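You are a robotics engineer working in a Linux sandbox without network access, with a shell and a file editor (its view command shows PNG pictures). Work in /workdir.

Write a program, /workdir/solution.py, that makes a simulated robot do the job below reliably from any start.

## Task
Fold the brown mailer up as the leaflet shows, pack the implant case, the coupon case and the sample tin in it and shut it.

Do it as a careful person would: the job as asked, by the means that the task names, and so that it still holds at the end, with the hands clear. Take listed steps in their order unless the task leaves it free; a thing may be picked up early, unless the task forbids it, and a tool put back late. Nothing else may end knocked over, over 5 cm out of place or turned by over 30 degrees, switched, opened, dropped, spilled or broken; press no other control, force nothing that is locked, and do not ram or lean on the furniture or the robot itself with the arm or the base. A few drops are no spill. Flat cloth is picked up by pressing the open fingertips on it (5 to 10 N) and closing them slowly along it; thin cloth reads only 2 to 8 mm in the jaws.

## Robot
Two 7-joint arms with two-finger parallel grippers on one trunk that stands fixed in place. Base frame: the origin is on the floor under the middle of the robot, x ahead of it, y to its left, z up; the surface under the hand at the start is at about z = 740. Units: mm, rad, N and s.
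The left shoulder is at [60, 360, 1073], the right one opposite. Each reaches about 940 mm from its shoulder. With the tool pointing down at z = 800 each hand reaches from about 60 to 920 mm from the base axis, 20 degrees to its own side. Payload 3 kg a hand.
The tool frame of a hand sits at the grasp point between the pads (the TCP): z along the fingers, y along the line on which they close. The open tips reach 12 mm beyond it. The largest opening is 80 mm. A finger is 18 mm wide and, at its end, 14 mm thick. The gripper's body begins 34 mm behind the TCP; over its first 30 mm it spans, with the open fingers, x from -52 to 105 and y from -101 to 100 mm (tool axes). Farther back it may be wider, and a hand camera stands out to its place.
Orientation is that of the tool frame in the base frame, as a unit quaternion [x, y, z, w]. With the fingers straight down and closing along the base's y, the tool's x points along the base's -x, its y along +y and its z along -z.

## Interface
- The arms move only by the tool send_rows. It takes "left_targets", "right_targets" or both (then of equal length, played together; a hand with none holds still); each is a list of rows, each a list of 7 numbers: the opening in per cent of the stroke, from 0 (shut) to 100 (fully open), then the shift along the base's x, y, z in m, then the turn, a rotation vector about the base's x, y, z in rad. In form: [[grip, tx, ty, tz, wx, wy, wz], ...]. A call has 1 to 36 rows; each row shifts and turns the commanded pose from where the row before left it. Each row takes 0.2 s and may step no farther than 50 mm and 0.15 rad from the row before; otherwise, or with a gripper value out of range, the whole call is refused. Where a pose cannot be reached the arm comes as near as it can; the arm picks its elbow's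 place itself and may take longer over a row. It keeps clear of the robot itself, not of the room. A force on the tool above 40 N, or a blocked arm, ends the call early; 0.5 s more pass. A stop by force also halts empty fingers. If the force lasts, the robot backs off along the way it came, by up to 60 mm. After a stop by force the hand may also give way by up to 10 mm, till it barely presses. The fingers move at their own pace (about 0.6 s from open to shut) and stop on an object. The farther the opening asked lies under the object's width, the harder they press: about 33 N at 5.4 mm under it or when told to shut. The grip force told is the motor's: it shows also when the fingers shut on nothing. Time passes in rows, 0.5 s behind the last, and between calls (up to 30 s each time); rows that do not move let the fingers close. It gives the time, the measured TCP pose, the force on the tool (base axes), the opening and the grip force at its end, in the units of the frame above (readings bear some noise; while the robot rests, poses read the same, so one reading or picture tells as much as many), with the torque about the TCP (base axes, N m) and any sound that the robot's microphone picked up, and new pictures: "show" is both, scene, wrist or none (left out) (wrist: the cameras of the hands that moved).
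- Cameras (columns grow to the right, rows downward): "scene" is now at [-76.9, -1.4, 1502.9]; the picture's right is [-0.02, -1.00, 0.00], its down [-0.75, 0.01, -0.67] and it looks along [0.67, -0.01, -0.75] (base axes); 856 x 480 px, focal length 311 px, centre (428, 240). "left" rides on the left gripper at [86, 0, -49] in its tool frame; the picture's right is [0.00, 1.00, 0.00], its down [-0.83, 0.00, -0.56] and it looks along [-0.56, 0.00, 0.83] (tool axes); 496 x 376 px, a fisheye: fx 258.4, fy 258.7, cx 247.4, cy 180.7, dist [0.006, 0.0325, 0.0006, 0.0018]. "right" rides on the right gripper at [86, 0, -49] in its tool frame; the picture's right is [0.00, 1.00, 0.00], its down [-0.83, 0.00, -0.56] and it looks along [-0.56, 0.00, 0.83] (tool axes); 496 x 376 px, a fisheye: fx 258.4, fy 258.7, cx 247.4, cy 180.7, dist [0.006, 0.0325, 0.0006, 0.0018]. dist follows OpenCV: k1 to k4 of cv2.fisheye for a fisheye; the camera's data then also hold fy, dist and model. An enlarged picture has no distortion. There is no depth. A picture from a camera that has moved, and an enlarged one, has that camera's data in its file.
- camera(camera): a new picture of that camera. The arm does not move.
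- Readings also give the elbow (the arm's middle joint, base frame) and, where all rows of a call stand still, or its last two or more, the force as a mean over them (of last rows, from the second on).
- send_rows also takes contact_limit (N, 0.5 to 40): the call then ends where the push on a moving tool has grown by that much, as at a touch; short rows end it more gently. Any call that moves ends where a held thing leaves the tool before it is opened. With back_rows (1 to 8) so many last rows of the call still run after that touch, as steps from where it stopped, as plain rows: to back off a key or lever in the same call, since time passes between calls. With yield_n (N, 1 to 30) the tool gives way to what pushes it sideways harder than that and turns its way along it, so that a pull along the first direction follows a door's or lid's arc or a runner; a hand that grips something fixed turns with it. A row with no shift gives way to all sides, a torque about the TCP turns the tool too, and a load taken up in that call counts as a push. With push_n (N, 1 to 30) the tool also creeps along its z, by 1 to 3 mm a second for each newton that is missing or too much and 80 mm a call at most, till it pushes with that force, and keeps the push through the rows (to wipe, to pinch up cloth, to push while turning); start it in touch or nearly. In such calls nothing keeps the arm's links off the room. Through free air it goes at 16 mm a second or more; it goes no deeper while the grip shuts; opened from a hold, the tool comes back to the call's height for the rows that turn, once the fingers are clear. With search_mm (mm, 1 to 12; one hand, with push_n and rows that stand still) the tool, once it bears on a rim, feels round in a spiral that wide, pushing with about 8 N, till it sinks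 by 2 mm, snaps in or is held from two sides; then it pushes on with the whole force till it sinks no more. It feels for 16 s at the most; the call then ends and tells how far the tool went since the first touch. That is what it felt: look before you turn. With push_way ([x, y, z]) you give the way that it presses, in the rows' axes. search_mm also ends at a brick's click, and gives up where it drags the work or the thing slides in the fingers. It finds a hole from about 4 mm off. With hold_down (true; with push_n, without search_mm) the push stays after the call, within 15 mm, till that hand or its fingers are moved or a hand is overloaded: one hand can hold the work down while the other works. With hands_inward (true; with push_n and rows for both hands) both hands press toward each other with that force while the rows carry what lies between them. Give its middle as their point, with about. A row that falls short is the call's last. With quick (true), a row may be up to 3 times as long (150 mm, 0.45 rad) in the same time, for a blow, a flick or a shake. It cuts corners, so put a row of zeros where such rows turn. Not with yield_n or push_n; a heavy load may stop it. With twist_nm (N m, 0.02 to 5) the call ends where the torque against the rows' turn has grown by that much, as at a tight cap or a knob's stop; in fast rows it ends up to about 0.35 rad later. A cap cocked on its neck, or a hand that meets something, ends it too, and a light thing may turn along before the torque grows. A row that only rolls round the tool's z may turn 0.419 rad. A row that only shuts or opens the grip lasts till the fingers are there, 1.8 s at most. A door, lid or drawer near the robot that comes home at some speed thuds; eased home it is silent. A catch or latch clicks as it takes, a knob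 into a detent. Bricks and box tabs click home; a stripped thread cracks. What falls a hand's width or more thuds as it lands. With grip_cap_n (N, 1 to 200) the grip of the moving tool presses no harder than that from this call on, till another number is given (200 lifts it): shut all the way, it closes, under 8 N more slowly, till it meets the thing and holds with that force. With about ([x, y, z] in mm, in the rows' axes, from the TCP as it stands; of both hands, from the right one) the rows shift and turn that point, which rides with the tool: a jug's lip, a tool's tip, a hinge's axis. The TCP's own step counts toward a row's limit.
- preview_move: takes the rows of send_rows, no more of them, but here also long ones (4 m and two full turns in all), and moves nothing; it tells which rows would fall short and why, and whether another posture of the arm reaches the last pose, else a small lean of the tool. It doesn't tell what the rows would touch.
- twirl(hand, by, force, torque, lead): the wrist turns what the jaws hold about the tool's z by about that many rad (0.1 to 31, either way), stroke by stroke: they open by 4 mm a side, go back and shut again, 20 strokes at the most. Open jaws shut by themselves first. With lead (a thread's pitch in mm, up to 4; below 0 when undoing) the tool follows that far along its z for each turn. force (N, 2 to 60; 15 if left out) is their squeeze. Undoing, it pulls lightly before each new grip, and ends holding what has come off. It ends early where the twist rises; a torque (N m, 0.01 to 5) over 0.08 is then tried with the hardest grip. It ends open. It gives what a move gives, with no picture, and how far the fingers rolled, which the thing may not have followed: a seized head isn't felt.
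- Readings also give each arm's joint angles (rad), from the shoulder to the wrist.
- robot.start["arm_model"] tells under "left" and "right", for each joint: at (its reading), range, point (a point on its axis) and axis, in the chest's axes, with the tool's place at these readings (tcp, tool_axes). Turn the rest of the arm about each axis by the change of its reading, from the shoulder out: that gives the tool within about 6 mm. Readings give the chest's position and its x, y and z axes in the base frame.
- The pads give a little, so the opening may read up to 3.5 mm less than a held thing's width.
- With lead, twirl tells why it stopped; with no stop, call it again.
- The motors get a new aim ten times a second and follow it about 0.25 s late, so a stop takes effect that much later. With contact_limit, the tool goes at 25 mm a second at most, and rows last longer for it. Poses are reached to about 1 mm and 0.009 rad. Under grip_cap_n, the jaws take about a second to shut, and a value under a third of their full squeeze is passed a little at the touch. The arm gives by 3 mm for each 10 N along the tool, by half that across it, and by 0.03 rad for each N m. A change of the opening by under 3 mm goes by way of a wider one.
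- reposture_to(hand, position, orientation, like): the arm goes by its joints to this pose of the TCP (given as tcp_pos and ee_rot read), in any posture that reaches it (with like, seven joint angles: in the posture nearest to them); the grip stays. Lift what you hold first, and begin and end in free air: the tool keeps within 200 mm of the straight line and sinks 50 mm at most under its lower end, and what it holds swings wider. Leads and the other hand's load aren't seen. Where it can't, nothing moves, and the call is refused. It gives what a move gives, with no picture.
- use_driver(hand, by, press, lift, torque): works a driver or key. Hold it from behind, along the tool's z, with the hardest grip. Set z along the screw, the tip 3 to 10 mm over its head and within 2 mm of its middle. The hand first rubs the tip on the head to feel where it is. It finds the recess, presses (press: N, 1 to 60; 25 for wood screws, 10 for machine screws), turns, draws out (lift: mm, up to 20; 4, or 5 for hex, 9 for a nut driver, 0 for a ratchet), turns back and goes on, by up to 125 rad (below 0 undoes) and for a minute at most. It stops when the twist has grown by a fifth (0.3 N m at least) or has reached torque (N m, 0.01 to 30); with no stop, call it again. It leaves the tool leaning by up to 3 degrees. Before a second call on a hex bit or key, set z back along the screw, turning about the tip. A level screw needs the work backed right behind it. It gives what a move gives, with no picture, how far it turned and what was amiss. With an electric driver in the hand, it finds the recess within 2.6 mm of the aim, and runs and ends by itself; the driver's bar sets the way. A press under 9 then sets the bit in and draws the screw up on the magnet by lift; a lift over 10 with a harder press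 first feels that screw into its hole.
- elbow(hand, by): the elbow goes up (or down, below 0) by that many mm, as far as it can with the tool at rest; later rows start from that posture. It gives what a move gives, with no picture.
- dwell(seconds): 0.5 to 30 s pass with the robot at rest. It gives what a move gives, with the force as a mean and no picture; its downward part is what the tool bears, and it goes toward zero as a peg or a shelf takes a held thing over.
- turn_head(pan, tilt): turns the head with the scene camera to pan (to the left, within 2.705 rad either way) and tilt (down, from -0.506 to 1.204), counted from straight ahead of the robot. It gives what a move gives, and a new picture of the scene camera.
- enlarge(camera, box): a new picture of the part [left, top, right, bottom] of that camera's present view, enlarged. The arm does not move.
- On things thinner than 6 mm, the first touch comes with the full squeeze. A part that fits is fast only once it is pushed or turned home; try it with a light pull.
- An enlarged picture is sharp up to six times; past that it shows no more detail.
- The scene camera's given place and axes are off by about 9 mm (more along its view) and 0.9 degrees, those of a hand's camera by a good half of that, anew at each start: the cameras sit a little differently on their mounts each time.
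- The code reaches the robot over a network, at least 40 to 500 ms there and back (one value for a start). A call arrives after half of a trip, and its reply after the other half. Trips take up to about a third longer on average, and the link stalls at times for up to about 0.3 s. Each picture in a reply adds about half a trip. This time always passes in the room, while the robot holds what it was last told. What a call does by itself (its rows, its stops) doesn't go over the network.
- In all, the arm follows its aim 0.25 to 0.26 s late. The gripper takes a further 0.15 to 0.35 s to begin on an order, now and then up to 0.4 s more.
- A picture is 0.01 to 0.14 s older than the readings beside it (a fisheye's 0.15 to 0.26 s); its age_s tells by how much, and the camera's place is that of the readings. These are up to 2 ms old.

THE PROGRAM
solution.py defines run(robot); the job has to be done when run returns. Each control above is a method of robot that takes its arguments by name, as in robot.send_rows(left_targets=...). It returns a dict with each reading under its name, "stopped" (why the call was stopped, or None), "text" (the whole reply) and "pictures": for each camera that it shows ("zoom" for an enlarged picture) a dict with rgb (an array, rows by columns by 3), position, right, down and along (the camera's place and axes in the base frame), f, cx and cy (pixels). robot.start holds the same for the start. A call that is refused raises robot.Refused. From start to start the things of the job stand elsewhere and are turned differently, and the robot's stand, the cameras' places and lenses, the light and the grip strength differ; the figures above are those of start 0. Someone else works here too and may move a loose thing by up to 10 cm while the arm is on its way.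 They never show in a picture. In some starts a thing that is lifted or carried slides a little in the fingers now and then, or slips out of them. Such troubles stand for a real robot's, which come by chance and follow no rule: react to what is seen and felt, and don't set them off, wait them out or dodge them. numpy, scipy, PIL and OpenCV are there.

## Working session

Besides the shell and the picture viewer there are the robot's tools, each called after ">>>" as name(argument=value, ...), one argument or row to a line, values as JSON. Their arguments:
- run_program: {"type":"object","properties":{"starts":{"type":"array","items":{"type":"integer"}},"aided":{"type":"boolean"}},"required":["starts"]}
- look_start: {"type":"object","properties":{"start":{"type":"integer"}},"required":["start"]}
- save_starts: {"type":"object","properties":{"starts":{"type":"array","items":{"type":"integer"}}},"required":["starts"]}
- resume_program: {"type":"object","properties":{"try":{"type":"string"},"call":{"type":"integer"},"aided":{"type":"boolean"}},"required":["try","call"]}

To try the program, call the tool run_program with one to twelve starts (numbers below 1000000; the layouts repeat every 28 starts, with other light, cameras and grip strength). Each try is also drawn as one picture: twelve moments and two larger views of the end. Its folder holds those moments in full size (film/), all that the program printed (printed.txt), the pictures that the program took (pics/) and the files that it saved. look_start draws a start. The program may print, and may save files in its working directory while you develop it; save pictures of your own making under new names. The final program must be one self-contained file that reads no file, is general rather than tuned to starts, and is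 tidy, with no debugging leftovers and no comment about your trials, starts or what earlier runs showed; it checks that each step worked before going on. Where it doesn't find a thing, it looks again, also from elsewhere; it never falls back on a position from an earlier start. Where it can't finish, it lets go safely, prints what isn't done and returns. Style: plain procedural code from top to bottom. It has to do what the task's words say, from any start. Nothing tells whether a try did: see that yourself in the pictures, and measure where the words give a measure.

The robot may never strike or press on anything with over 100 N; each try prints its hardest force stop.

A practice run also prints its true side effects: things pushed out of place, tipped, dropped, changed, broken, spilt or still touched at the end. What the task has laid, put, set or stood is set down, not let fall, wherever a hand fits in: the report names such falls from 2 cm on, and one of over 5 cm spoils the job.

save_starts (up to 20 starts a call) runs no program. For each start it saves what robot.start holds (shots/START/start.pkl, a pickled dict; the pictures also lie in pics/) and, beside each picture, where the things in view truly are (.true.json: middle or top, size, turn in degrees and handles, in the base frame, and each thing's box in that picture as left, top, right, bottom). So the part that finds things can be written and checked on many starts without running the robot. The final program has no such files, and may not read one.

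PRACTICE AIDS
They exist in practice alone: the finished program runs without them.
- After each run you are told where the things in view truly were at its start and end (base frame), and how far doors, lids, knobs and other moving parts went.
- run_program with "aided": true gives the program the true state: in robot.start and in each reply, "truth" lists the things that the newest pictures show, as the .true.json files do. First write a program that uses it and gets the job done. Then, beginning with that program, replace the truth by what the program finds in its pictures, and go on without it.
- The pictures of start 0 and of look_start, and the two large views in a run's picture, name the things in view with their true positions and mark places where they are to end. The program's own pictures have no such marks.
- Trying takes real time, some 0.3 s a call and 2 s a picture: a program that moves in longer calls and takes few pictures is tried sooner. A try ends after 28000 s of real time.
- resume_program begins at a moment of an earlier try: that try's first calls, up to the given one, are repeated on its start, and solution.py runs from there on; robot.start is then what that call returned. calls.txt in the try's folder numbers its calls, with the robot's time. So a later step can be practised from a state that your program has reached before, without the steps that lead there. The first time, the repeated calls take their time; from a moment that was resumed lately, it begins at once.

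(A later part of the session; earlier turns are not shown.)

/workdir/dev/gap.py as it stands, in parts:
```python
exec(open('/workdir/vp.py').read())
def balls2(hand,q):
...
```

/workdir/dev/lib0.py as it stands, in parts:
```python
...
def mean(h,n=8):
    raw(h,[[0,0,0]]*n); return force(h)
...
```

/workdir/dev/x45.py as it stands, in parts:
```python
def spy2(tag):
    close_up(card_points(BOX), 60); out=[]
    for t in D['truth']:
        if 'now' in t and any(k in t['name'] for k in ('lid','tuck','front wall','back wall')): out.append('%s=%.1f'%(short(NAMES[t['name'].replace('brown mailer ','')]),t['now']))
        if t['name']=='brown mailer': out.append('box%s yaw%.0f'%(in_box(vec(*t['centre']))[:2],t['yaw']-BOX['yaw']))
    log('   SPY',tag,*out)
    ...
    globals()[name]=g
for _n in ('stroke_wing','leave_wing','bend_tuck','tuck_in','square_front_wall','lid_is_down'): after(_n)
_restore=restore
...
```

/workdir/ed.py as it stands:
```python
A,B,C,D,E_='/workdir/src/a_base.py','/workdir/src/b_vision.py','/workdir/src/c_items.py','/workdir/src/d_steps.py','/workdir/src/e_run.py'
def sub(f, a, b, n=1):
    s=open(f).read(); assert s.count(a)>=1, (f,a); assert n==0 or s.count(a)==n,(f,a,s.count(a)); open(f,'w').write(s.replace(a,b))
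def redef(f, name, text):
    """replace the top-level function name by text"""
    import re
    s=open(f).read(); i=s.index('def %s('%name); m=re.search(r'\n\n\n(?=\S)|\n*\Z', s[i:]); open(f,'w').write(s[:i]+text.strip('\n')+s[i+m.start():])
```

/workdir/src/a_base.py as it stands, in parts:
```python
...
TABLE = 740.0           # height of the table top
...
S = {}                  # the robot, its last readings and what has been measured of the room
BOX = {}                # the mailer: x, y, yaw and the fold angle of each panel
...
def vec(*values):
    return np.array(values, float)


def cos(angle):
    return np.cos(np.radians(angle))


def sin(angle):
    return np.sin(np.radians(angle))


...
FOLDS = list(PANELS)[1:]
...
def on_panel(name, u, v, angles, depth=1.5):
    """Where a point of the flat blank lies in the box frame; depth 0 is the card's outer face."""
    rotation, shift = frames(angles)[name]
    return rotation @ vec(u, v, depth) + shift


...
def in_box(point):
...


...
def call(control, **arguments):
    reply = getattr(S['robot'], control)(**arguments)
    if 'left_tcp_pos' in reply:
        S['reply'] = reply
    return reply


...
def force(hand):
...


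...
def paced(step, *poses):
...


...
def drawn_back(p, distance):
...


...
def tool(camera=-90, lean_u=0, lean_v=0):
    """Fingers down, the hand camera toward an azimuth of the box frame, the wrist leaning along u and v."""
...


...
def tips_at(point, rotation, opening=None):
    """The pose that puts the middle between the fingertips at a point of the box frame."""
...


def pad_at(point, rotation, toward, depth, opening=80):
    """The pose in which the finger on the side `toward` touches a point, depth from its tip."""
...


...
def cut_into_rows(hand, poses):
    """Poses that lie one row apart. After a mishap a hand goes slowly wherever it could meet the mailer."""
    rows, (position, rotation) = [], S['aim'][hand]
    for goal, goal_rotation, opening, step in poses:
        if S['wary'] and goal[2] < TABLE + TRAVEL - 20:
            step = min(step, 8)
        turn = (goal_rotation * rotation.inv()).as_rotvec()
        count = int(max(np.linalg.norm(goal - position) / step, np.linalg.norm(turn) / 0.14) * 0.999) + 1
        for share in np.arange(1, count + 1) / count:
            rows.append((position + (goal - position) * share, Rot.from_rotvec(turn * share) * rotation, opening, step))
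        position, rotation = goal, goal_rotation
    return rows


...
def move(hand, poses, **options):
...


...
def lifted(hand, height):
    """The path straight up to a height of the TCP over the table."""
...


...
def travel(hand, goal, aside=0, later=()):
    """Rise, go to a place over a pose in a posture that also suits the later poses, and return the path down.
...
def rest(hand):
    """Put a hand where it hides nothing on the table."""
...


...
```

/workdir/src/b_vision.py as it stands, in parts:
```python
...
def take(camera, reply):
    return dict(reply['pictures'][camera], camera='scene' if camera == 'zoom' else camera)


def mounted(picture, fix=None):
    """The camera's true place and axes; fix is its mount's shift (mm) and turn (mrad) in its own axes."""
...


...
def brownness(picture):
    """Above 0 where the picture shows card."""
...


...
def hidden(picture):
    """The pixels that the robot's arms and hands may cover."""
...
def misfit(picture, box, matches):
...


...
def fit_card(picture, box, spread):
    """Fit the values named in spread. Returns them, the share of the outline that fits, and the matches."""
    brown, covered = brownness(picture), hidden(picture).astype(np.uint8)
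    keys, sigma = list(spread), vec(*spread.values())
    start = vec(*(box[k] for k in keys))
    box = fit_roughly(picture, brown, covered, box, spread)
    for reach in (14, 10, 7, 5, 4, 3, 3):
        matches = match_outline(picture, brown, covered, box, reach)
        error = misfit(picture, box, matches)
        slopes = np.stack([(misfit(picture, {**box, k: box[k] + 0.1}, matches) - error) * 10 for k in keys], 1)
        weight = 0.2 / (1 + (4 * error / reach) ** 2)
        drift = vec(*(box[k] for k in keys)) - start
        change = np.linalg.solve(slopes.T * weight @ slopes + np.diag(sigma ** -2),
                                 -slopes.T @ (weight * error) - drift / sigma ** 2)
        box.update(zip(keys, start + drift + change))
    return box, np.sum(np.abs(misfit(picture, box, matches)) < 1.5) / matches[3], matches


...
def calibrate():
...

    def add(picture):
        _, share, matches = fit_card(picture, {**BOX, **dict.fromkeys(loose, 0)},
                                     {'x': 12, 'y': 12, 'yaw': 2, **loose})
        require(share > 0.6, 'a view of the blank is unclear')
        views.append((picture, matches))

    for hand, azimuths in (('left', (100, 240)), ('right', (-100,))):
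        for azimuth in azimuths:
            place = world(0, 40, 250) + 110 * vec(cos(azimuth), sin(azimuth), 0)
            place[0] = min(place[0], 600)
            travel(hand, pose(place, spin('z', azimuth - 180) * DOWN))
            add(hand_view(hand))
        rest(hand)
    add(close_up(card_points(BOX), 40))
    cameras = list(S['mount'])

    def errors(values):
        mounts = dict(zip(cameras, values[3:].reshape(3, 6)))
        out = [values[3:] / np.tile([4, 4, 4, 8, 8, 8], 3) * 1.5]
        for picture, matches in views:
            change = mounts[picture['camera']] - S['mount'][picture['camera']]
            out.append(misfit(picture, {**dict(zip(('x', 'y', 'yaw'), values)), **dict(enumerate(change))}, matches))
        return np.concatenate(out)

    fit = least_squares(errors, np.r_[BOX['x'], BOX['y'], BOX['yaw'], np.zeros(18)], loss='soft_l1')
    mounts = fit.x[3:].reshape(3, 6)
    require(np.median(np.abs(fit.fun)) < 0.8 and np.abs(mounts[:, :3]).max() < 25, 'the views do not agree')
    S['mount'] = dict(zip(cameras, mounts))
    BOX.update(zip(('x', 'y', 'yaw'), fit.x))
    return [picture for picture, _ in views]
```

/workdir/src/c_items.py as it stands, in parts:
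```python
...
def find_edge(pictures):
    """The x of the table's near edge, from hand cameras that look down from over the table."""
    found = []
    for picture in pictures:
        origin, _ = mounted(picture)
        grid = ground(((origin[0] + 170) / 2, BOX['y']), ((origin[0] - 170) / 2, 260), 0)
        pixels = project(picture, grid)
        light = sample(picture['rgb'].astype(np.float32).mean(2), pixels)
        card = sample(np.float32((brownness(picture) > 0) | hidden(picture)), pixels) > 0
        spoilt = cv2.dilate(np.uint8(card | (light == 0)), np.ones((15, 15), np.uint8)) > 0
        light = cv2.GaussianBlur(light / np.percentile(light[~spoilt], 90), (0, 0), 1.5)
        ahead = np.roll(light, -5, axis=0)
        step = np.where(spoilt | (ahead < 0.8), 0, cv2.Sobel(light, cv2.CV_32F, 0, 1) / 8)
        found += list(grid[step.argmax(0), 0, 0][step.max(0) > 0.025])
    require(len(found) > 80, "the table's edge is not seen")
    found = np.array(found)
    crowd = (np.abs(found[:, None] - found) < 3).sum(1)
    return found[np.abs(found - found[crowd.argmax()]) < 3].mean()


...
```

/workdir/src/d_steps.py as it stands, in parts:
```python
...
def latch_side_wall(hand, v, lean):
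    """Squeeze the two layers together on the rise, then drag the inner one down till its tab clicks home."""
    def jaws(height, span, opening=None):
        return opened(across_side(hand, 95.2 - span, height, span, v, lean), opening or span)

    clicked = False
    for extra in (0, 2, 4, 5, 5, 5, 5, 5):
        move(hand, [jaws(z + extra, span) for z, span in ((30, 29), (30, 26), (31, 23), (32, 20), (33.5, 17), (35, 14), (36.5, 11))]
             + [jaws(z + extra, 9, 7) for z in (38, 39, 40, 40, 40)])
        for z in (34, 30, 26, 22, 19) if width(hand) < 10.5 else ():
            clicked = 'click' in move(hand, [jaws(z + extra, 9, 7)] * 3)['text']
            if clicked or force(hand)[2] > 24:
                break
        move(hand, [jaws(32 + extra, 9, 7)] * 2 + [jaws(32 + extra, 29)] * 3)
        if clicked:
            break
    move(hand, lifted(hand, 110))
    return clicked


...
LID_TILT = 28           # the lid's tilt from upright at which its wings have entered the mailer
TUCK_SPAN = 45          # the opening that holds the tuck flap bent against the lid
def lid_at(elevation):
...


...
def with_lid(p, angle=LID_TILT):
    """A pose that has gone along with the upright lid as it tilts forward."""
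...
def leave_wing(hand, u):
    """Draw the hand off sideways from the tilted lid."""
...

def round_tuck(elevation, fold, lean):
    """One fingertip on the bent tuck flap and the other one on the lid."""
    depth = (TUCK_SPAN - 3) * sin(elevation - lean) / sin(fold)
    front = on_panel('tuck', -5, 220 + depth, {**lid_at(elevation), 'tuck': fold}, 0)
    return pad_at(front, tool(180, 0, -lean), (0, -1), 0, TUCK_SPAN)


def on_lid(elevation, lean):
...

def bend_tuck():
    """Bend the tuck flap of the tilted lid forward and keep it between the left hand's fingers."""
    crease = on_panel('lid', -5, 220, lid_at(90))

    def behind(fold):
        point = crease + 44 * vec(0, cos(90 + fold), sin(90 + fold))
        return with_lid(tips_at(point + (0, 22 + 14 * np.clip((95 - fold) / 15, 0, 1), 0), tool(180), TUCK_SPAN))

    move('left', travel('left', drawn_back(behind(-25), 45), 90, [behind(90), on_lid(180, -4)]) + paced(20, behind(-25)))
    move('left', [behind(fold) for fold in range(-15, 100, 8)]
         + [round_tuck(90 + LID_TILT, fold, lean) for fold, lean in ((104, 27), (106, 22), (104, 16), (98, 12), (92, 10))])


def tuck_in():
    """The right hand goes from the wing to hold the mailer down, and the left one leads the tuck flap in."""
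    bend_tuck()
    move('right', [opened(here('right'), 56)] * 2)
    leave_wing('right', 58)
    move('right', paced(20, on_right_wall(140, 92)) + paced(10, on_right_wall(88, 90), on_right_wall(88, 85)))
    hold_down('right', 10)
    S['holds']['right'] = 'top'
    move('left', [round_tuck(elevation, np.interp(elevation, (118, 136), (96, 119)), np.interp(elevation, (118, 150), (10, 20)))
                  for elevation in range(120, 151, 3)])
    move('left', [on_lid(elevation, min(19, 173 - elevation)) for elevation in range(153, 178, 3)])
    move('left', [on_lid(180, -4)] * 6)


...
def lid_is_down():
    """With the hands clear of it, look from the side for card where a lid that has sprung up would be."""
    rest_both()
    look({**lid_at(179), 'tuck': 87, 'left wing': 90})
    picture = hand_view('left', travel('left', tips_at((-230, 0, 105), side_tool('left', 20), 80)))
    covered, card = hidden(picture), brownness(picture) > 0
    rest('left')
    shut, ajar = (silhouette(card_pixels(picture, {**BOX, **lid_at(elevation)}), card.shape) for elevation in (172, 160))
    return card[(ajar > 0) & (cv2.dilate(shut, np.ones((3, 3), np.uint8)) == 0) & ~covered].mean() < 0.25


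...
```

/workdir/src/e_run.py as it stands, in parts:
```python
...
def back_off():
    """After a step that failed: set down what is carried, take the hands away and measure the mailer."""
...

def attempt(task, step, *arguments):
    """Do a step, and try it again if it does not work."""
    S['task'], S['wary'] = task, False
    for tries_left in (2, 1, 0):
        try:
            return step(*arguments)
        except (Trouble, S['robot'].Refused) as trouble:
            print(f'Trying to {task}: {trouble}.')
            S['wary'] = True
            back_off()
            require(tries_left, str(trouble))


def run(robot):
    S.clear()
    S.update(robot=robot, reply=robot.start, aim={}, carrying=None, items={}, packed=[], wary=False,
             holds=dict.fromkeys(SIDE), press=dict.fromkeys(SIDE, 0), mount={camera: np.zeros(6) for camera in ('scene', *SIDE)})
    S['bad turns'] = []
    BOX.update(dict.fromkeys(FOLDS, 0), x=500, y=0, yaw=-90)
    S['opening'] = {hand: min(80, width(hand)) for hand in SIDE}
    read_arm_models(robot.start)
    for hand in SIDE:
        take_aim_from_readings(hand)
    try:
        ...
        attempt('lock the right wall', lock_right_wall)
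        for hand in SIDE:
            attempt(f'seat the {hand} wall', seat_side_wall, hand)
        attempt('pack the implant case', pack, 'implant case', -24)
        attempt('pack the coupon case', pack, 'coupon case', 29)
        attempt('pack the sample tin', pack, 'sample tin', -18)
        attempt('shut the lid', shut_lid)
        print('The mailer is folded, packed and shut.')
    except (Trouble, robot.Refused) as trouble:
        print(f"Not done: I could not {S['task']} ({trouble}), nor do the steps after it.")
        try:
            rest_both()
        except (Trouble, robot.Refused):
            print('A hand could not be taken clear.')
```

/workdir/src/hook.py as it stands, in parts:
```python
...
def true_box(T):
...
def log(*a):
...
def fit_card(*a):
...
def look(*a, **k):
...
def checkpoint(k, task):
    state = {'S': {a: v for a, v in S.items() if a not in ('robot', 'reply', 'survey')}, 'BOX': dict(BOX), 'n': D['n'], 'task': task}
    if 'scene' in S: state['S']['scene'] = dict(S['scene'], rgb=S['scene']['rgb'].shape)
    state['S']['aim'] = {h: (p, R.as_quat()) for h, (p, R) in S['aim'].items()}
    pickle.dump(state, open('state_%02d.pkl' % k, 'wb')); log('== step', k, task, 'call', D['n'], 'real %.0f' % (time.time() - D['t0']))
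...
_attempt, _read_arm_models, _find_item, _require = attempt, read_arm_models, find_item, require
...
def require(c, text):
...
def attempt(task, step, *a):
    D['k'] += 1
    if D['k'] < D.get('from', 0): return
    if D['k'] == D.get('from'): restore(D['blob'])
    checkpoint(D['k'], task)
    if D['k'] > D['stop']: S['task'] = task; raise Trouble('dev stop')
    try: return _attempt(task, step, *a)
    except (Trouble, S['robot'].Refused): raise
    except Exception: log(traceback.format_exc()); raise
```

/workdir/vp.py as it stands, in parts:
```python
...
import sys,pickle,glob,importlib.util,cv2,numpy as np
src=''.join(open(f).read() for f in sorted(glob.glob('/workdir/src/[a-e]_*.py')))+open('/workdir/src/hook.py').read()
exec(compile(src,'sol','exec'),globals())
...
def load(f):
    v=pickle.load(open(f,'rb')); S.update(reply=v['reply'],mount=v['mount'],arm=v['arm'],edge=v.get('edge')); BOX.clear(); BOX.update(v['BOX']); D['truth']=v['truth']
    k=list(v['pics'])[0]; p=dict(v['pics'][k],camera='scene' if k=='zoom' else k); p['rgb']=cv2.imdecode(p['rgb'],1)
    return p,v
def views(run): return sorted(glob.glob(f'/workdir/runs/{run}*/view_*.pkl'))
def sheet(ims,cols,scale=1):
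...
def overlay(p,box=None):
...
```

```bash
cd /workdir; cat > /tmp/q.py <<'E'
exec(open('vp.py').read())
ims=[]
for f in ('runs/107_start34/view_415.pkl','runs/107_start34/view_418.pkl','runs/107_start33/view_419.pkl','runs/107_start33/view_422.pkl'):
    p,v=load(f); ims.append(p['rgb'])
sheet(ims,2,0.9)
E
python3 - < /tmp/q.py
```

```text
(no output)
```

View /workdir/pics/m.png

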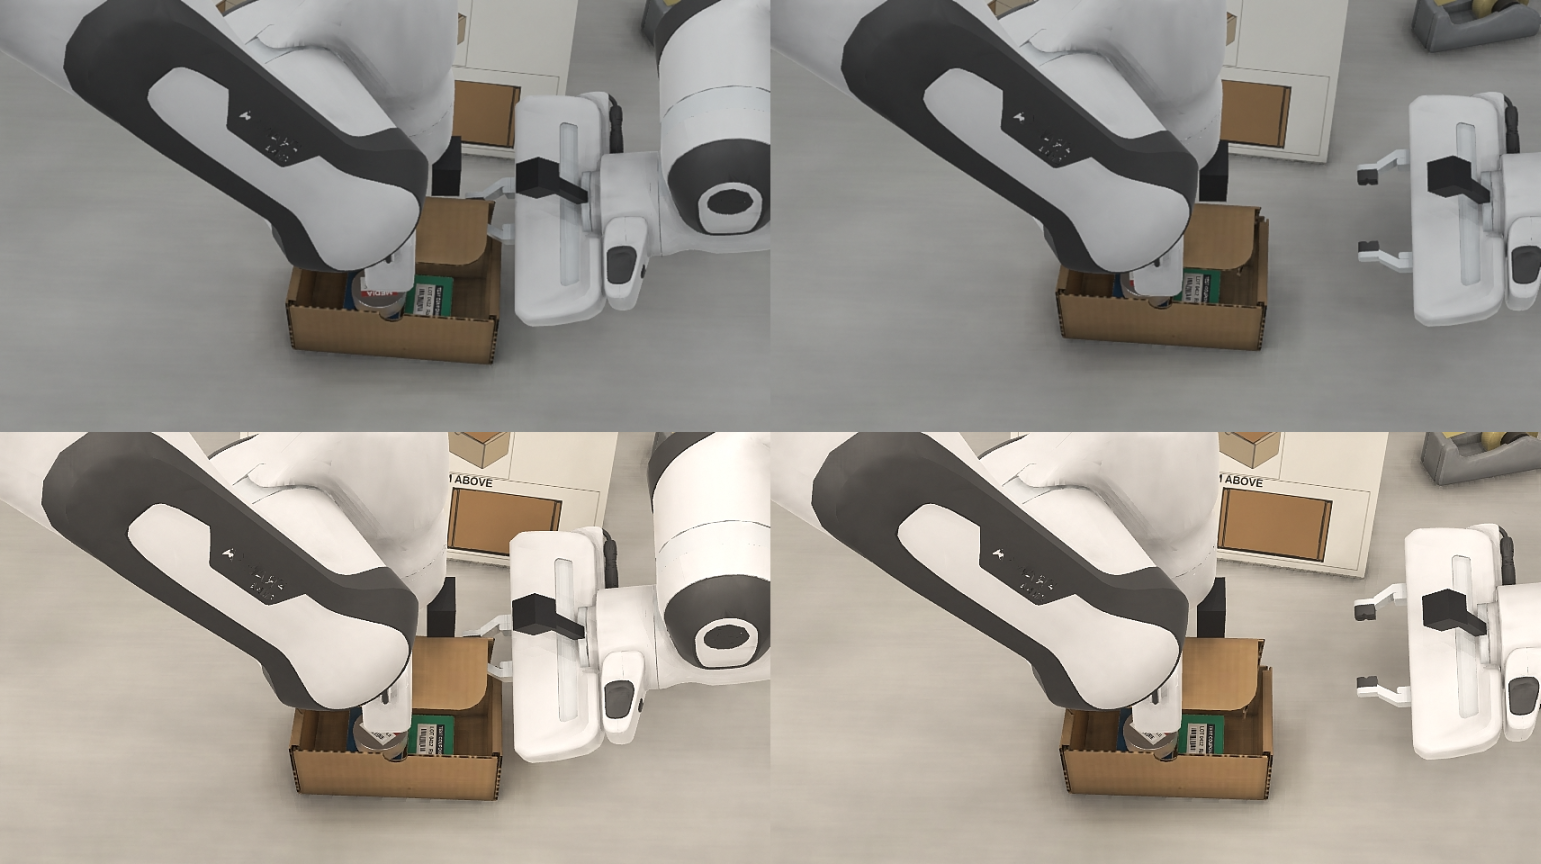

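```bash
cd /workdir; cat > /tmp/q.py <<'E'
exec(open('vp.py').read())
def offline(run, verbose=True):
    vs=[load(f) for f in views(run)[:5]]
    loose = dict(enumerate((6, 6, 6, 10, 10, 10)))
    vv=[]; ims=[]
    for f in views(run)[1:5]:
        p,v=load(f)
        b, share, matches = fit_card(p, {**BOX, **dict.fromkeys(loose, 0)}, {'x': 12, 'y': 12, 'yaw': 2, **loose})
        vv.append((p,matches)); ims.append(overlay(p,b))
        if verbose: print(f,share,matches[3],np.round([b[k] for k in ('x','y','yaw',0,1,2,3,4,5)],1))
    cameras = list(S['mount'])
    def errors(values):
        mounts = dict(zip(cameras, values[3:].reshape(3, 6)))
        out = [values[3:] / np.tile([4, 4, 4, 8, 8, 8], 3) * 1.5]
        for picture, matches in vv:
            change = mounts[picture['camera']] - S['mount'][picture['camera']]
            out.append(misfit(picture, {**dict(zip(('x', 'y', 'yaw'), values)), **dict(enumerate(change))}, matches))
        return np.concatenate(out)
    fit = least_squares(errors, np.r_[BOX['x'], BOX['y'], BOX['yaw'], np.zeros(18)], loss='soft_l1')
    T=true_box(v['truth'])
    print(run,'med %.2f'%np.median(np.abs(fit.fun)),'err',np.round(fit.x[:3]-[T['x'],T['y'],T['yaw']],1),fit.x[3:].reshape(3,6).round(0).tolist())
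    return ims
ims=offline('107_start28'); sheet(ims,2,0.9)
for s in (29,30,31,32,33,34,36,37,38,39,40): offline('107_start%d'%s,False)
E
python3 - < /tmp/q.py
```

```text
/workdir/runs/107_start28/view_005.pkl 0.8845360824742268 485 [ 609.3  -52.9 -136.8    0.8   -0.    -1.1   -6.8   -2.3   -0.6]
/workdir/runs/107_start28/view_007.pkl 0.8643724696356275 494 [ 605.8  -46.4 -136.9   -1.8   -0.7    1.1  -14.5    0.9    3.1]
/workdir/runs/107_start28/view_010.pkl 0.8790322580645161 496 [ 611.4  -50.5 -137.1   -0.1    0.9   -1.    -6.8    2.8    3. ]
/workdir/runs/107_start28/view_012.pkl 0.8298969072164949 388 [ 621.3  -51.9 -137.3   -0.5   -8.6  -14.6    2.3   -0.5    0.2]
107_start28 med 0.36 err [-0.5 -0.6 -0.1] [[1.0, -1.0, -27.0, -2.0, -2.0, -2.0], [-2.0, -5.0, -1.0, -15.0, -5.0, 4.0], [6.0, -1.0, -2.0, -8.0, 1.0, 2.0]]
107_start29 med 0.29 err [ 0.2 -0.  -0.2] [[0.0, 1.0, 7.0, 23.0, -3.0, -4.0], [-3.0, 0.0, 2.0, -6.0, -8.0, -2.0], [-1.0, -3.0, -6.0, -1.0, -6.0, 8.0]]
107_start30 med 0.34 err [-0.4  0.6 -0.6] [[-1.0, 11.0, -11.0, -8.0, 0.0, -2.0], [1.0, -1.0, 3.0, -6.0, -11.0, 5.0], [-1.0, 2.0, -1.0, -8.0, 8.0, -3.0]]
107_start31 med 0.34 err [-0.3 -0.2  0. ] [[-0.0, -11.0, -3.0, 0.0, -26.0, -1.0], [-4.0, 0.0, 0.0, -12.0, -5.0, 2.0], [-0.0, -4.0, 1.0, -25.0, -3.0, 2.0]]
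107_start32 med 0.31 err [-0.5 -0.1 -0.4] [[2.0, 0.0, -7.0, -5.0, 8.0, 8.0], [4.0, -7.0, -9.0, 0.0, 7.0, 4.0], [0.0, 1.0, -5.0, -7.0, 3.0, -12.0]]
107_start33 med 0.27 err [ 0.4 -0.4 -0.3] [[13.0, 1.0, 5.0, -14.0, 3.0, -1.0], [0.0, 1.0, -6.0, -3.0, -1.0, 7.0], [-0.0, 2.0, 1.0, 1.0, 5.0, 9.0]]
107_start34 med 0.34 err [ 1.9 -0.2 -0.3] [[-6.0, -3.0, -3.0, 24.0, 4.0, -6.0], [-4.0, 3.0, -6.0, -15.0, 3.0, 3.0], [1.0, 0.0, -8.0, -3.0, 3.0, -5.0]]
107_start36 med 0.41 err [ 0.4 -0.3 -0.3] [[5.0, 1.0, -13.0, 9.0, 4.0, 8.0], [-2.0, -2.0, -4.0, 2.0, -11.0, -4.0], [1.0, 2.0, -3.0, -10.0, 0.0, 1.0]]
107_start37 med 0.34 err [ 0.2 -0.5  0.1] [[8.0, -3.0, -21.0, -1.0, 17.0, -0.0], [3.0, -2.0, -0.0, -16.0, -4.0, 0.0], [-2.0, -0.0, -3.0, -15.0, -0.0, 0.0]]
107_start38 med 0.35 err [ 0.8  0.9 -0.7] [[-3.0, 4.0, -4.0, -8.0, -2.0, 0.0], [-6.0, -3.0, -8.0, -16.0, -7.0, -2.0], [-3.0, 2.0, -10.0, -11.0, 5.0, 5.0]]
107_start39 med 0.32 err [0.2 0.3 0.2] [[-1.0, -6.0, 7.0, 1.0, 9.0, 2.0], [-0.0, -4.0, -6.0, -7.0, -2.0, 1.0], [-3.0, 0.0, -1.0, -10.0, 11.0, -2.0]]
107_start40 med 0.40 err [-0.7  0.1  0.1] [[2.0, 2.0, -9.0, 6.0, 9.0, 5.0], [1.0, -4.0, 5.0, -8.0, -2.0, -8.0], [-4.0, -0.0, -8.0, -9.0, 0.0, 0.0]]
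```

View /workdir/pics/m.png

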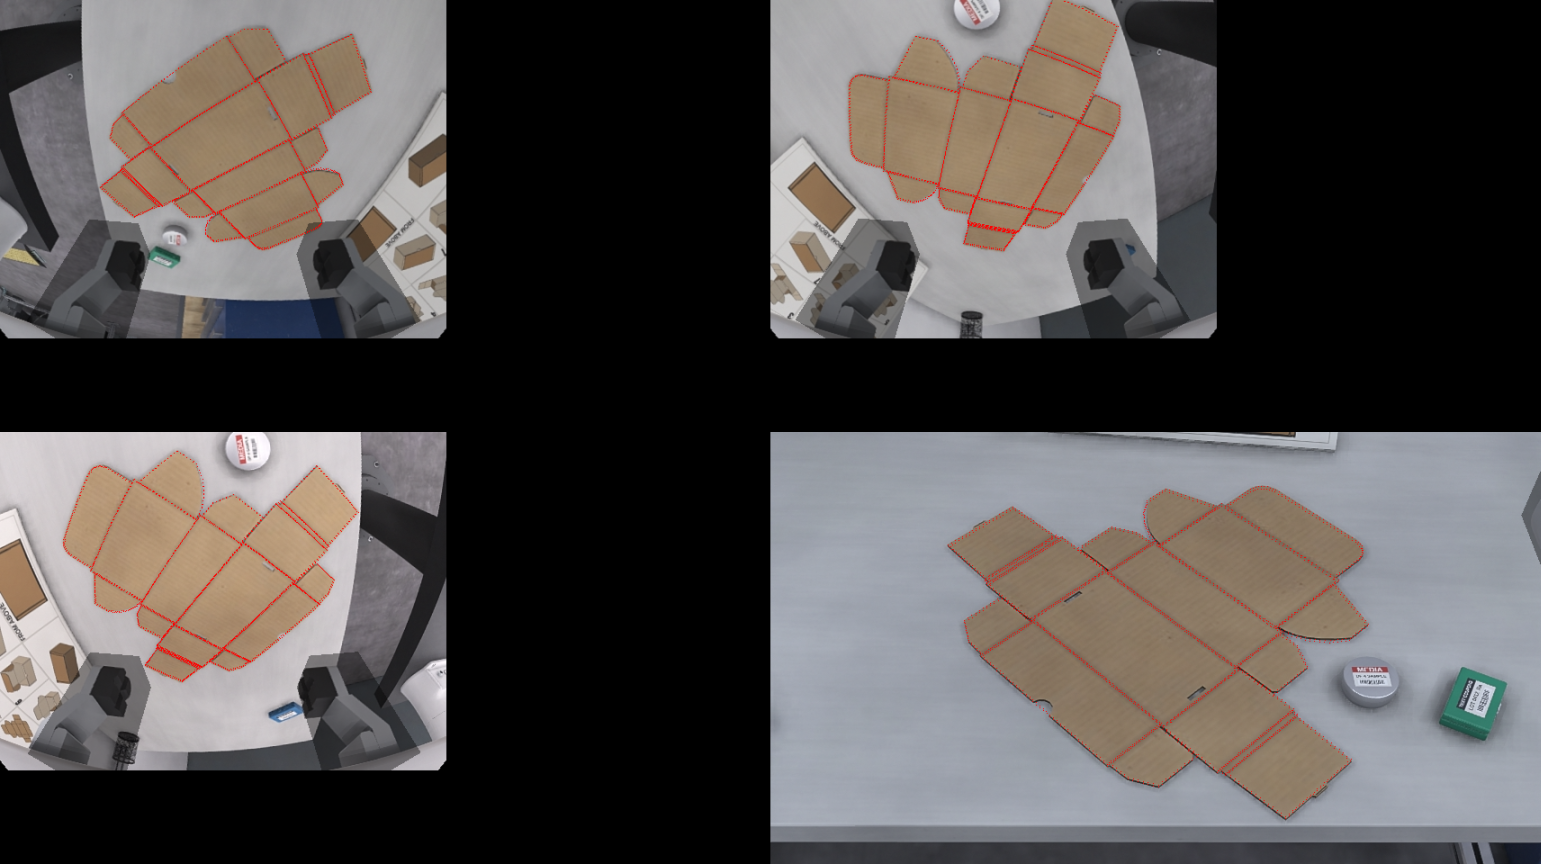

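```bash
cd /workdir; tail -22 runs/107_start40/log.txt | cut -c1-180; cat > /tmp/q.py <<'E'
exec(open('vp.py').read())
ims=[]
for f in views('107_start40')[1:5]:
    p,v=load(f); ims.append(overlay(p)); print(mounted(p)[0])
sheet(ims,2,0.9)
E
python3 - < /tmp/q.py
```

```text
    return _quantile_unchecked(
        a, q, axis, out, overwrite_input, method, keepdims, weights)
    return _ureduce(a,
                    func=_quantile_ureduce_func,
    ...<5 lines>...
                    overwrite_input=overwrite_input,
                    method=method)
    r = func(a, **kwargs)
    result = _quantile(arr,
                       quantiles=q,
    ...<2 lines>...
                       out=out,
                       weights=wgt)
    slices_having_nans = np.isnan(arr[-1, ...])
                                  ~~~^^^^^^^^^
IndexError: index -1 is out of bounds for axis 0 with size 0

[ 435.4  345.  1037.9]
[ 371.9  -18.4 1038.2]
[ 436.2  -42.4 1037.4]
[ -80.6    0.2 1497.9]
```

View /workdir/pics/m.png

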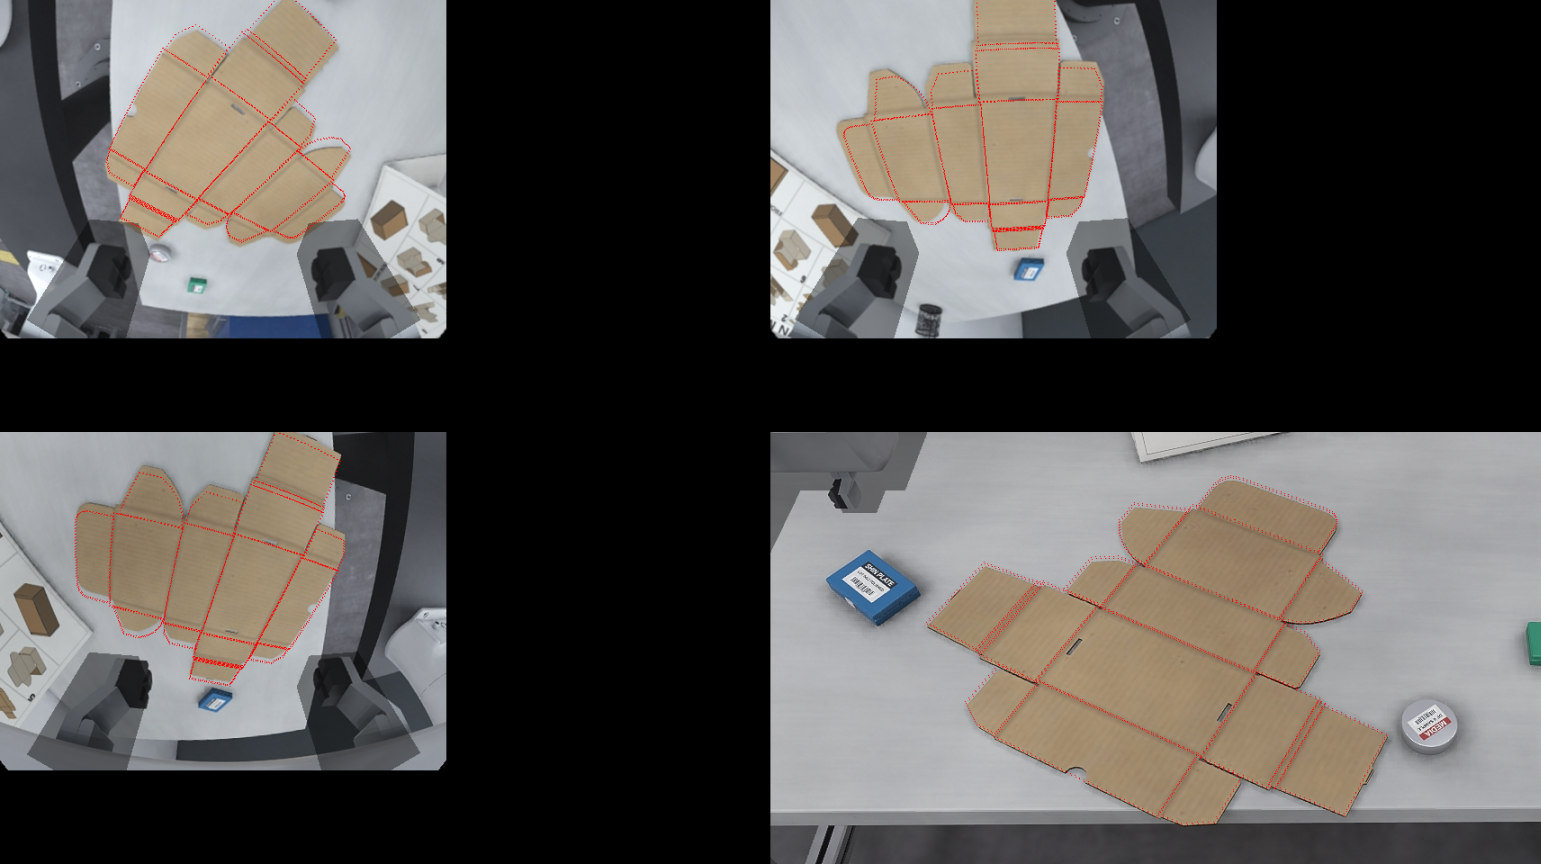

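```bash
cd /workdir; cat > /tmp/e.py <<'E'
exec(open('ed.py').read())
sub(B,"""    return dict(reply['pictures'][camera], camera='scene' if camera == 'zoom' else camera)""",
"""    picture = dict(reply['pictures'][camera], camera='scene' if camera == 'zoom' else camera)
    return dict(picture, hidden=hidden(picture))""")
sub(B,"brownness(picture), hidden(picture).astype(np.uint8)","brownness(picture), picture['hidden'].astype(np.uint8)")
sub(C,"(brownness(picture) > 0) | hidden(picture)","(brownness(picture) > 0) | picture['hidden']")
sub(D,"""    covered, card = hidden(picture), brownness(picture) > 0
    rest('left')
""","""    card = brownness(picture) > 0
    rest('left')
""")
sub(D,"& ~covered].mean()","& ~picture['hidden']].mean()")
sub(A,"""        S['reply'] = reply
    return reply""","""        S['reply'] = reply
        S['clicks'] += 'click' in reply['text']
    return reply""")
sub(D,"""    clicked = False
    for extra""","""    S['clicks'] = 0
    for extra""")
sub(D,"""            clicked = 'click' in move(hand, [jaws(z + extra, 9, 7)] * 3)['text']
            if clicked or force(hand)[2] > 24:""","""            move(hand, [jaws(z + extra, 9, 7)] * 3)
            if S['clicks'] or force(hand)[2] > 24:""")
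sub(D,"""        if clicked:
            break
    move(hand, lifted(hand, 110))
    return clicked""","""        if S['clicks']:
            break
    move(hand, lifted(hand, 110))
    return S['clicks'] > 0""")
sub(E_,"packed=[], wary=False,","packed=[], clicks=0, failures=0,")
sub(A,"if S['wary'] and","if S['failures'] and")
redef(E_,'attempt','''
def attempt(task, step, *arguments):
    """Do a step, and try it again if it does not work."""
    S['task'], S['failures'] = task, 0
    while True:
        try:
            return step(*arguments)
        except Exception as trouble:
            print(f'Trying to {task}: {trouble}.')
            S['failures'] += 1
            back_off()
            require(S['failures'] < 3, str(trouble))
''')
sub(E_,"except (Trouble, robot.Refused) as trouble:","except Exception as trouble:")
sub(B,"loose = dict(enumerate((6, 6, 6, 10, 10, 10)))","loose = dict(enumerate((6, 6, 12, 10, 10, 10)))")
sub(B,"""        for azimuth in azimuths:
""","""        for azimuth in vec(*azimuths) - 15 * S['failures']:
""")
sub(B,"out = [values[3:] / np.tile([4, 4, 4, 8, 8, 8], 3) * 1.5]","out = [values[3:] / vec(4, 4, 8, 9, 9, 9, *[3, 3, 3.5, 6, 6, 6] * 2)]")
sub(B,"""    mounts = fit.x[3:].reshape(3, 6)
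    require(np.median(np.abs(fit.fun)) < 0.8 and np.abs(mounts[:, :3]).max() < 25, 'the views do not agree')
    S['mount'] = dict(zip(cameras, mounts))""","""    require(np.median(np.abs(fit.fun)) < 0.8, 'the views do not agree')
    S['mount'] = dict(zip(cameras, fit.x[3:].reshape(3, 6)))""")
sub('/workdir/vp.py',"p['rgb']=cv2.imdecode(p['rgb'],1)","p['rgb']=cv2.imdecode(p['rgb'],1); p['hidden']=hidden(p)")
H='/workdir/src/hook.py'
sub(H,"""    try: return _attempt(task, step, *a)
    except (Trouble, S['robot'].Refused): raise
    except Exception: log(traceback.format_exc()); raise""","""    def logged(*b):
        try: return step(*b)
        except (Trouble, S['robot'].Refused) as e: log('  !! TROUBLE', e); raise
        except Exception: log('  !! CRASH', traceback.format_exc()); raise
    return _attempt(task, logged, *a)""")
sub(H,"rgb=S['scene']['rgb'].shape)","rgb=S['scene']['rgb'].shape, hidden=None)")
E
python3 - < /tmp/e.py
cat > /tmp/q.py <<'E'
exec(open('vp.py').read())
import re
ims=[]
for s in (29,31,32,33,34,36,37,38,39):
    L=open('runs/107_start%d/log.txt'%s).read().split('\n')
    i=[k for k,l in enumerate(L) if "SPY leave_wing ('right'" in l][0]
    n=int(re.match(r'#(\d+)',L[i-1]).group(1))
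    p,v=load('runs/107_start%d/view_%03d.pkl'%(s,n))
    BOX.update({'lid':31,'back':87,'tuck':87,'left wing':87,'right wing':103})
    spread={'x':6,'y':6,'yaw':2.5,**{k:3 for k in FOLDS if BOX[k]},'lid':12,'tuck':12}
    b,share,m=fit_card(p,dict(BOX),spread)
    T=true_box(v['truth']); t=in_box(vec(T['x'],T['y'],TABLE)); e=in_box(vec(b['x'],b['y'],TABLE))
    print(s,'%.2f/%d'%(share,m[3]),'true',t[:2],T['yaw']-BOX['yaw'],'seen',e[:2],round(b['yaw']-BOX['yaw'],1),[ '%s %.0f/%.0f'%(k,T.get(k,-1),b[k]) for k in ('front','lid','tuck')])
    ims.append(overlay(p,b))
sheet(ims[3:7],2,0.9)
E
python3 - < /tmp/q.py
```

```text
29 0.97/153 true [-1.7  4.2] -0.8478876872792824 seen [-1.4  5.1] -1.3 ['front 88/97', 'lid 32/33', 'tuck 86/87']
31 0.96/148 true [-1.1  6.1] -1.4249201091759431 seen [-1.6  5.5] -1.2 ['front 86/101', 'lid 31/33', 'tuck 87/87']
32 0.96/166 true [-2.3  3.1] -1.9452530992947317 seen [-2.6  3.4] -1.9 ['front 86/97', 'lid 32/32', 'tuck 88/87']
33 0.95/179 true [0.1 5.1] -2.227695503407986 seen [-0.8  5.6] -2.4 ['front 88/97', 'lid 32/33', 'tuck 86/87']
34 0.97/159 true [-3.2 23. ] -2.8082800434315374 seen [-3.4 25.1] -3.1 ['front 87/98', 'lid 43/42', 'tuck 62/87']
36 0.98/165 true [-0.1  2.5] -1.6952418264342697 seen [-0.2  3.3] -2.1 ['front 86/96', 'lid 32/32', 'tuck 88/87']
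37 0.94/173 true [-2.5  4.5] -2.204830311535545 seen [-2.1  5.4] -2.2 ['front 87/95', 'lid 32/33', 'tuck 86/87']
38 0.96/177 true [-1.8  4.3] -2.8546994408450814 seen [-3.8  6.2] -2.6 ['front 87/98', 'lid 33/33', 'tuck 86/87']
39 0.96/174 true [-2.9  7.8] -2.2635342246375103 seen [-3.6  8.3] -2.0 ['front 88/101', 'lid 32/34', 'tuck 82/87']
```

View /workdir/pics/m.png

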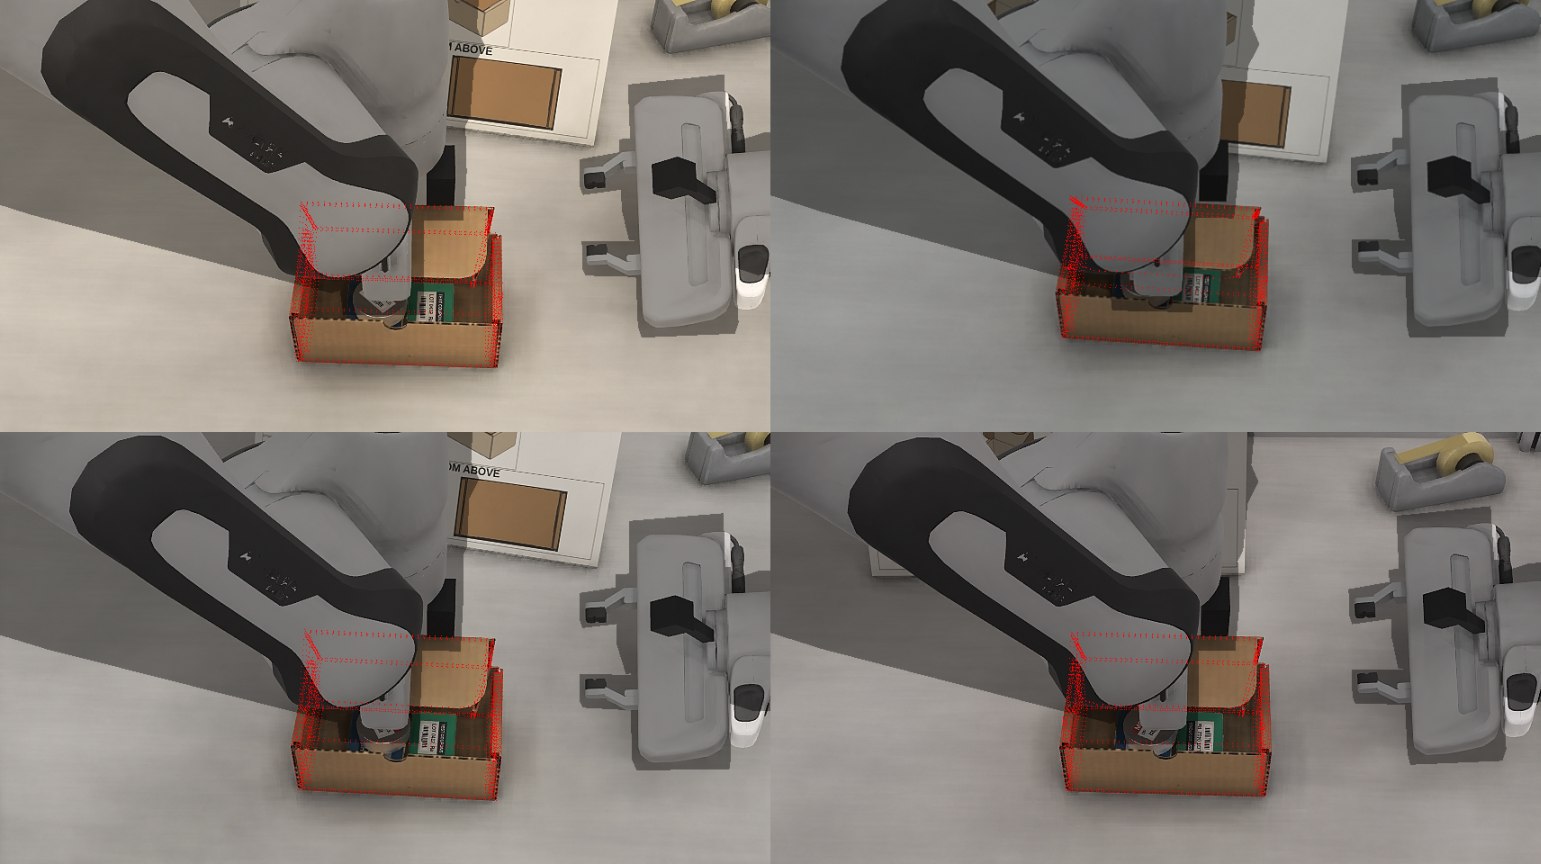

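```bash
cd /workdir; cat dev/x45.py; ls dev; cat > /tmp/e.py <<'E'
exec(open('ed.py').read())
redef(D,'round_tuck','''
def round_tuck(elevation, fold, lean, span=TUCK_SPAN):
    """One fingertip on the bent tuck flap and the other one behind the lid."""
    depth = (TUCK_SPAN - 3) * sin(elevation - lean) / sin(fold)
    front = on_panel('tuck', -5, 220 + depth, {**lid_at(elevation), 'tuck': fold}, 0)
    return pad_at(front, tool(180, 0, -lean), (0, -1), 0, span)
''')
redef(D,'bend_tuck','''
def bend_tuck():
    """Bend the tuck flap of the tilted lid forward and keep it between the left hand's fingers."""
    crease, wide = on_panel('lid', -5, 220, lid_at(90)), TUCK_SPAN + 12

    def behind(fold):
        point = crease + 44 * vec(0, cos(90 + fold), sin(90 + fold))
        return with_lid(tips_at(point + (0, wide / 2 + 14 * np.clip((95 - fold) / 15, 0, 1), 0), tool(180), wide))

    move('left', travel('left', drawn_back(behind(-25), 45), 90, [behind(90), on_lid(180, -4)]) + paced(20, behind(-25)))
    move('left', [behind(fold) for fold in range(-15, 100, 8)]
         + [round_tuck(90 + LID_TILT, fold, lean, wide) for fold, lean in ((104, 27), (104, 22), (102, 16))]
         + [round_tuck(90 + LID_TILT, *step) for step in ((98, 12, wide - 6), (94, 10), (92, 10), (92, 10))])
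''')
sub(D,"""    leave_wing('right', 58)
""","""    leave_wing('right', 58)
    look({**lid_at(120), 'tuck': 87, 'left wing': 87})
""")
sub(D,"(96, 119))","(96, 114))")
E
python3 - < /tmp/e.py
cat >> dev/x4.py <<'E'

_move=move
def move(hand, poses, **k):
    import sys
    f=sys._getframe(1)
    if f.f_code.co_name=='tuck_in' and hand=='left' and len(poses)==11:
        _move(hand,poses[:7],**k); spy2('at138'); _move(hand,poses[7:9],**k); spy2('at144'); return _move(hand,poses[9:],**k)
    return _move(hand,poses,**k)
E
./mk resume 107_start34 21 extra=dev/x4.py
```

```text
def spy2(tag):
    close_up(card_points(BOX), 60); out=[]
    for t in D['truth']:
        if 'now' in t and any(k in t['name'] for k in ('lid','tuck','front wall','back wall')): out.append('%s=%.1f'%(short(NAMES[t['name'].replace('brown mailer ','')]),t['now']))
        if t['name']=='brown mailer': out.append('box%s yaw%.0f'%(in_box(vec(*t['centre']))[:2],t['yaw']-BOX['yaw']))
    log('   SPY',tag,*out)
def after(name):
    f=globals()[name]
    def g(*a):
        r=f(*a); spy2('%s %s -> %s %s'%(name,a,r,'%.2f/%d'%D['share'] if r else '')); return r
    globals()[name]=g
for _n in ('stroke_wing','leave_wing','bend_tuck','tuck_in','square_front_wall','lid_is_down'): after(_n)
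_restore=restore
def restore(blob):
    _restore(blob)
    for h in SIDE: take_aim_from_readings(h); S['opening'][h]=min(80,width(h))
    S['holds']=dict.fromkeys(SIDE); S['wary']=False
    rest_both()
    S['scene'] = take('scene', call('turn_head', pan=0, tilt=0.9))
    T=true_box(D['truth']); log(T)
    BOX.update({k:v for k,v in T.items() if k in BOX})
arm.py
card.py
e1.py
e10.py
e11.py
e12.py
e13.py
e14.py
e15.py
e16.py
e17.py
e18.py
e19.py
e2.py
e20.py
e21.py
e22.py
e23.py
e24.py
e25.py
e26.py
e27.py
e28.py
e29.py
e3.py
e30.py
e31.py
e32.py
e33.py
e34.py
e35.py
e36.py
e37.py
e38.py
e39.py
e4.py
e40.py
e41.py
e42.py
e43.py
e44.py
e45.py
e46.py
e47.py
e48.py
e49.py
e5.py
e50.py
e51.py
e52.py
e6.py
e7.py
e8.py
e9.py
edge.py
gap.py
geo.py
handview.py
lib0.py
lib1.py
rectall.py
src_098
steps.py
steps2.py
steps3.py
steps4.py
t_arm.py
x1.py
x2.py
x3.py
x4.py
x45.py
x5.py
x6.py
107_start34 call 391 shut the lid
```

```bash
cd /workdir; (cat dev/x4.py; sed -n '/^_restore=restore/,$p' dev/x45.py) > dev/x46.py; ./mk resume 098_start13 21 extra=dev/x46.py
```

```text
098_start13 call 346 shut the lid
```

>>> resume_program(
  try="083_start13",
  call=359,
  aided=true,
)

```text
start 13: the program ran to its end; ended at 702 s after 61 calls; force stops 0; side effects: none; picture: runs/108_start13/film.png
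truly, at the start (base frame, mm): brown mailer middle [507.0, 42.0, 741.0], turned -115.0 degrees; implant case middle [521.0, 401.0, 749.0], turned -108.0 degrees; brown mailer inside top [511.0, 40.0, 743.0], turned -115.0 degrees; coupon case middle [466.0, -266.0, 748.0], turned -75.0 degrees; sample tin middle [633.0, -331.0, 749.0], turned -96.0 degrees; brown mailer left wall top middle [577.0, 193.0, 741.0], turned to -0.0 degrees (shut 90.0, open 0.0); brown mailer left inner wall middle [592.0, 226.0, 741.0], turned to -0.0 degrees (shut 90.0, open 0.0); brown mailer left outer wall middle [561.0, 158.0, 741.0], turned to -0.0 degrees (shut 90.0, open 0.0); brown mailer left back ear middle [631.0, 109.0, 741.0], turned to 0.0 degrees (shut 90.0, open 0.0); brown mailer left front ear middle [478.0, 180.0, 741.0], turned to -0.0 degrees (shut 90.0, open 0.0); brown mailer left lid wing middle [706.0, 68.0, 741.0], turned to 0.0 degrees (shut 90.0, open 0.0); brown mailer right lid wing middle [616.0, -127.0, 741.0], turned to 0.0 degrees (shut 90.0, open 0.0); brown mailer back wall middle [585.0, 6.0, 741.0], turned to -0.0 degrees (shut 90.0, open 0.0); brown mailer front wall middle [429.0, 78.0, 741.0], turned to 0.0 degrees (shut 90.0, open 0.0); brown mailer lid middle [662.0, -30.0, 741.0], turned to -0.0 degrees (shut 90.0, open 0.0); brown mailer right back ear middle [536.0, -96.0, 741.0], turned to 0.0 degrees (shut 90.0, open 0.0)
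truly, at the end (base frame, mm): brown mailer middle [499.0, 7.0, 741.0], turned -93.0 degrees; brown mailer left wall top middle [503.0, 97.0, 811.0], turned to 86.8 degrees (shut 90.0, open 0.0); brown mailer right wall top middle [494.0, -83.0, 811.0], turned to 85.8 degrees (shut 90.0, open 0.0); brown mailer left front ear middle [474.0, 98.0, 775.0], turned to 89.4 degrees (shut 90.0, open 0.0); brown mailer left outer wall middle [503.0, 100.0, 776.0], turned to 89.6 degrees (shut 90.0, open 0.0); brown mailer left inner wall middle [503.0, 93.0, 777.0], turned to 92.6 degrees (shut 90.0, open 0.0); brown mailer left lid wing middle [512.0, 89.0, 785.0], turned to 89.1 degrees (shut 90.0, open 0.0); brown mailer right outer wall middle [494.0, -86.0, 776.0], turned to 89.6 degrees (shut 90.0, open 0.0); brown mailer right front ear middle [465.0, -81.0, 775.0], turned to 89.8 degrees (shut 90.0, open 0.0); brown mailer left back ear middle [535.0, 95.0, 777.0], turned to 89.4 degrees (shut 90.0, open 0.0); brown mailer right inner wall middle [494.0, -79.0, 777.0], turned to 93.6 degrees (shut 90.0, open 0.0); brown mailer right lid wing middle [504.0, -70.0, 786.0], turned to 103.2 degrees (shut 90.0, open 0.0); brown mailer lid middle [507.0, 7.0, 810.0], turned to 95.7 degrees (shut 90.0, open 0.0); brown mailer tuck flap middle [454.0, 9.0, 779.0], turned to 83.3 degrees (shut 90.0, open 0.0)
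truly, parts that move: brown mailer left wall top turns from 90 (shut) to 0 (open) degrees: -0 at the start, -0 to 87.2 on the way, 86.8 at the end; brown mailer left inner wall turns from 90 (shut) to 0 (open) degrees: -0 at the start, -0 to 92.6 on the way, 92.6 at the end; brown mailer left outer wall turns from 90 (shut) to 0 (open) degrees: -0 at the start, -0 to 89.7 on the way, 89.6 at the end; brown mailer left back ear turns from 90 (shut) to 0 (open) degrees: 0 at the start, 0 to 89.4 on the way, 89.4 at the end; brown mailer left front ear turns from 90 (shut) to 0 (open) degrees: -0 at the start, -0 to 90.1 on the way, 89.4 at the end; brown mailer left lid wing turns from 90 (shut) to 0 (open) degrees: 0 at the start, -0.8 to 107.1 on the way, 89.1 at the end; brown mailer right lid wing turns from 90 (shut) to 0 (open) degrees: 0 at the start, 0 to 172 on the way, 103.2 at the end; brown mailer back wall turns from 90 (shut) to 0 (open) degrees: -0 at the start, -0 to 86 on the way, 84.2 at the end
The mailer is folded, packed and shut.
```

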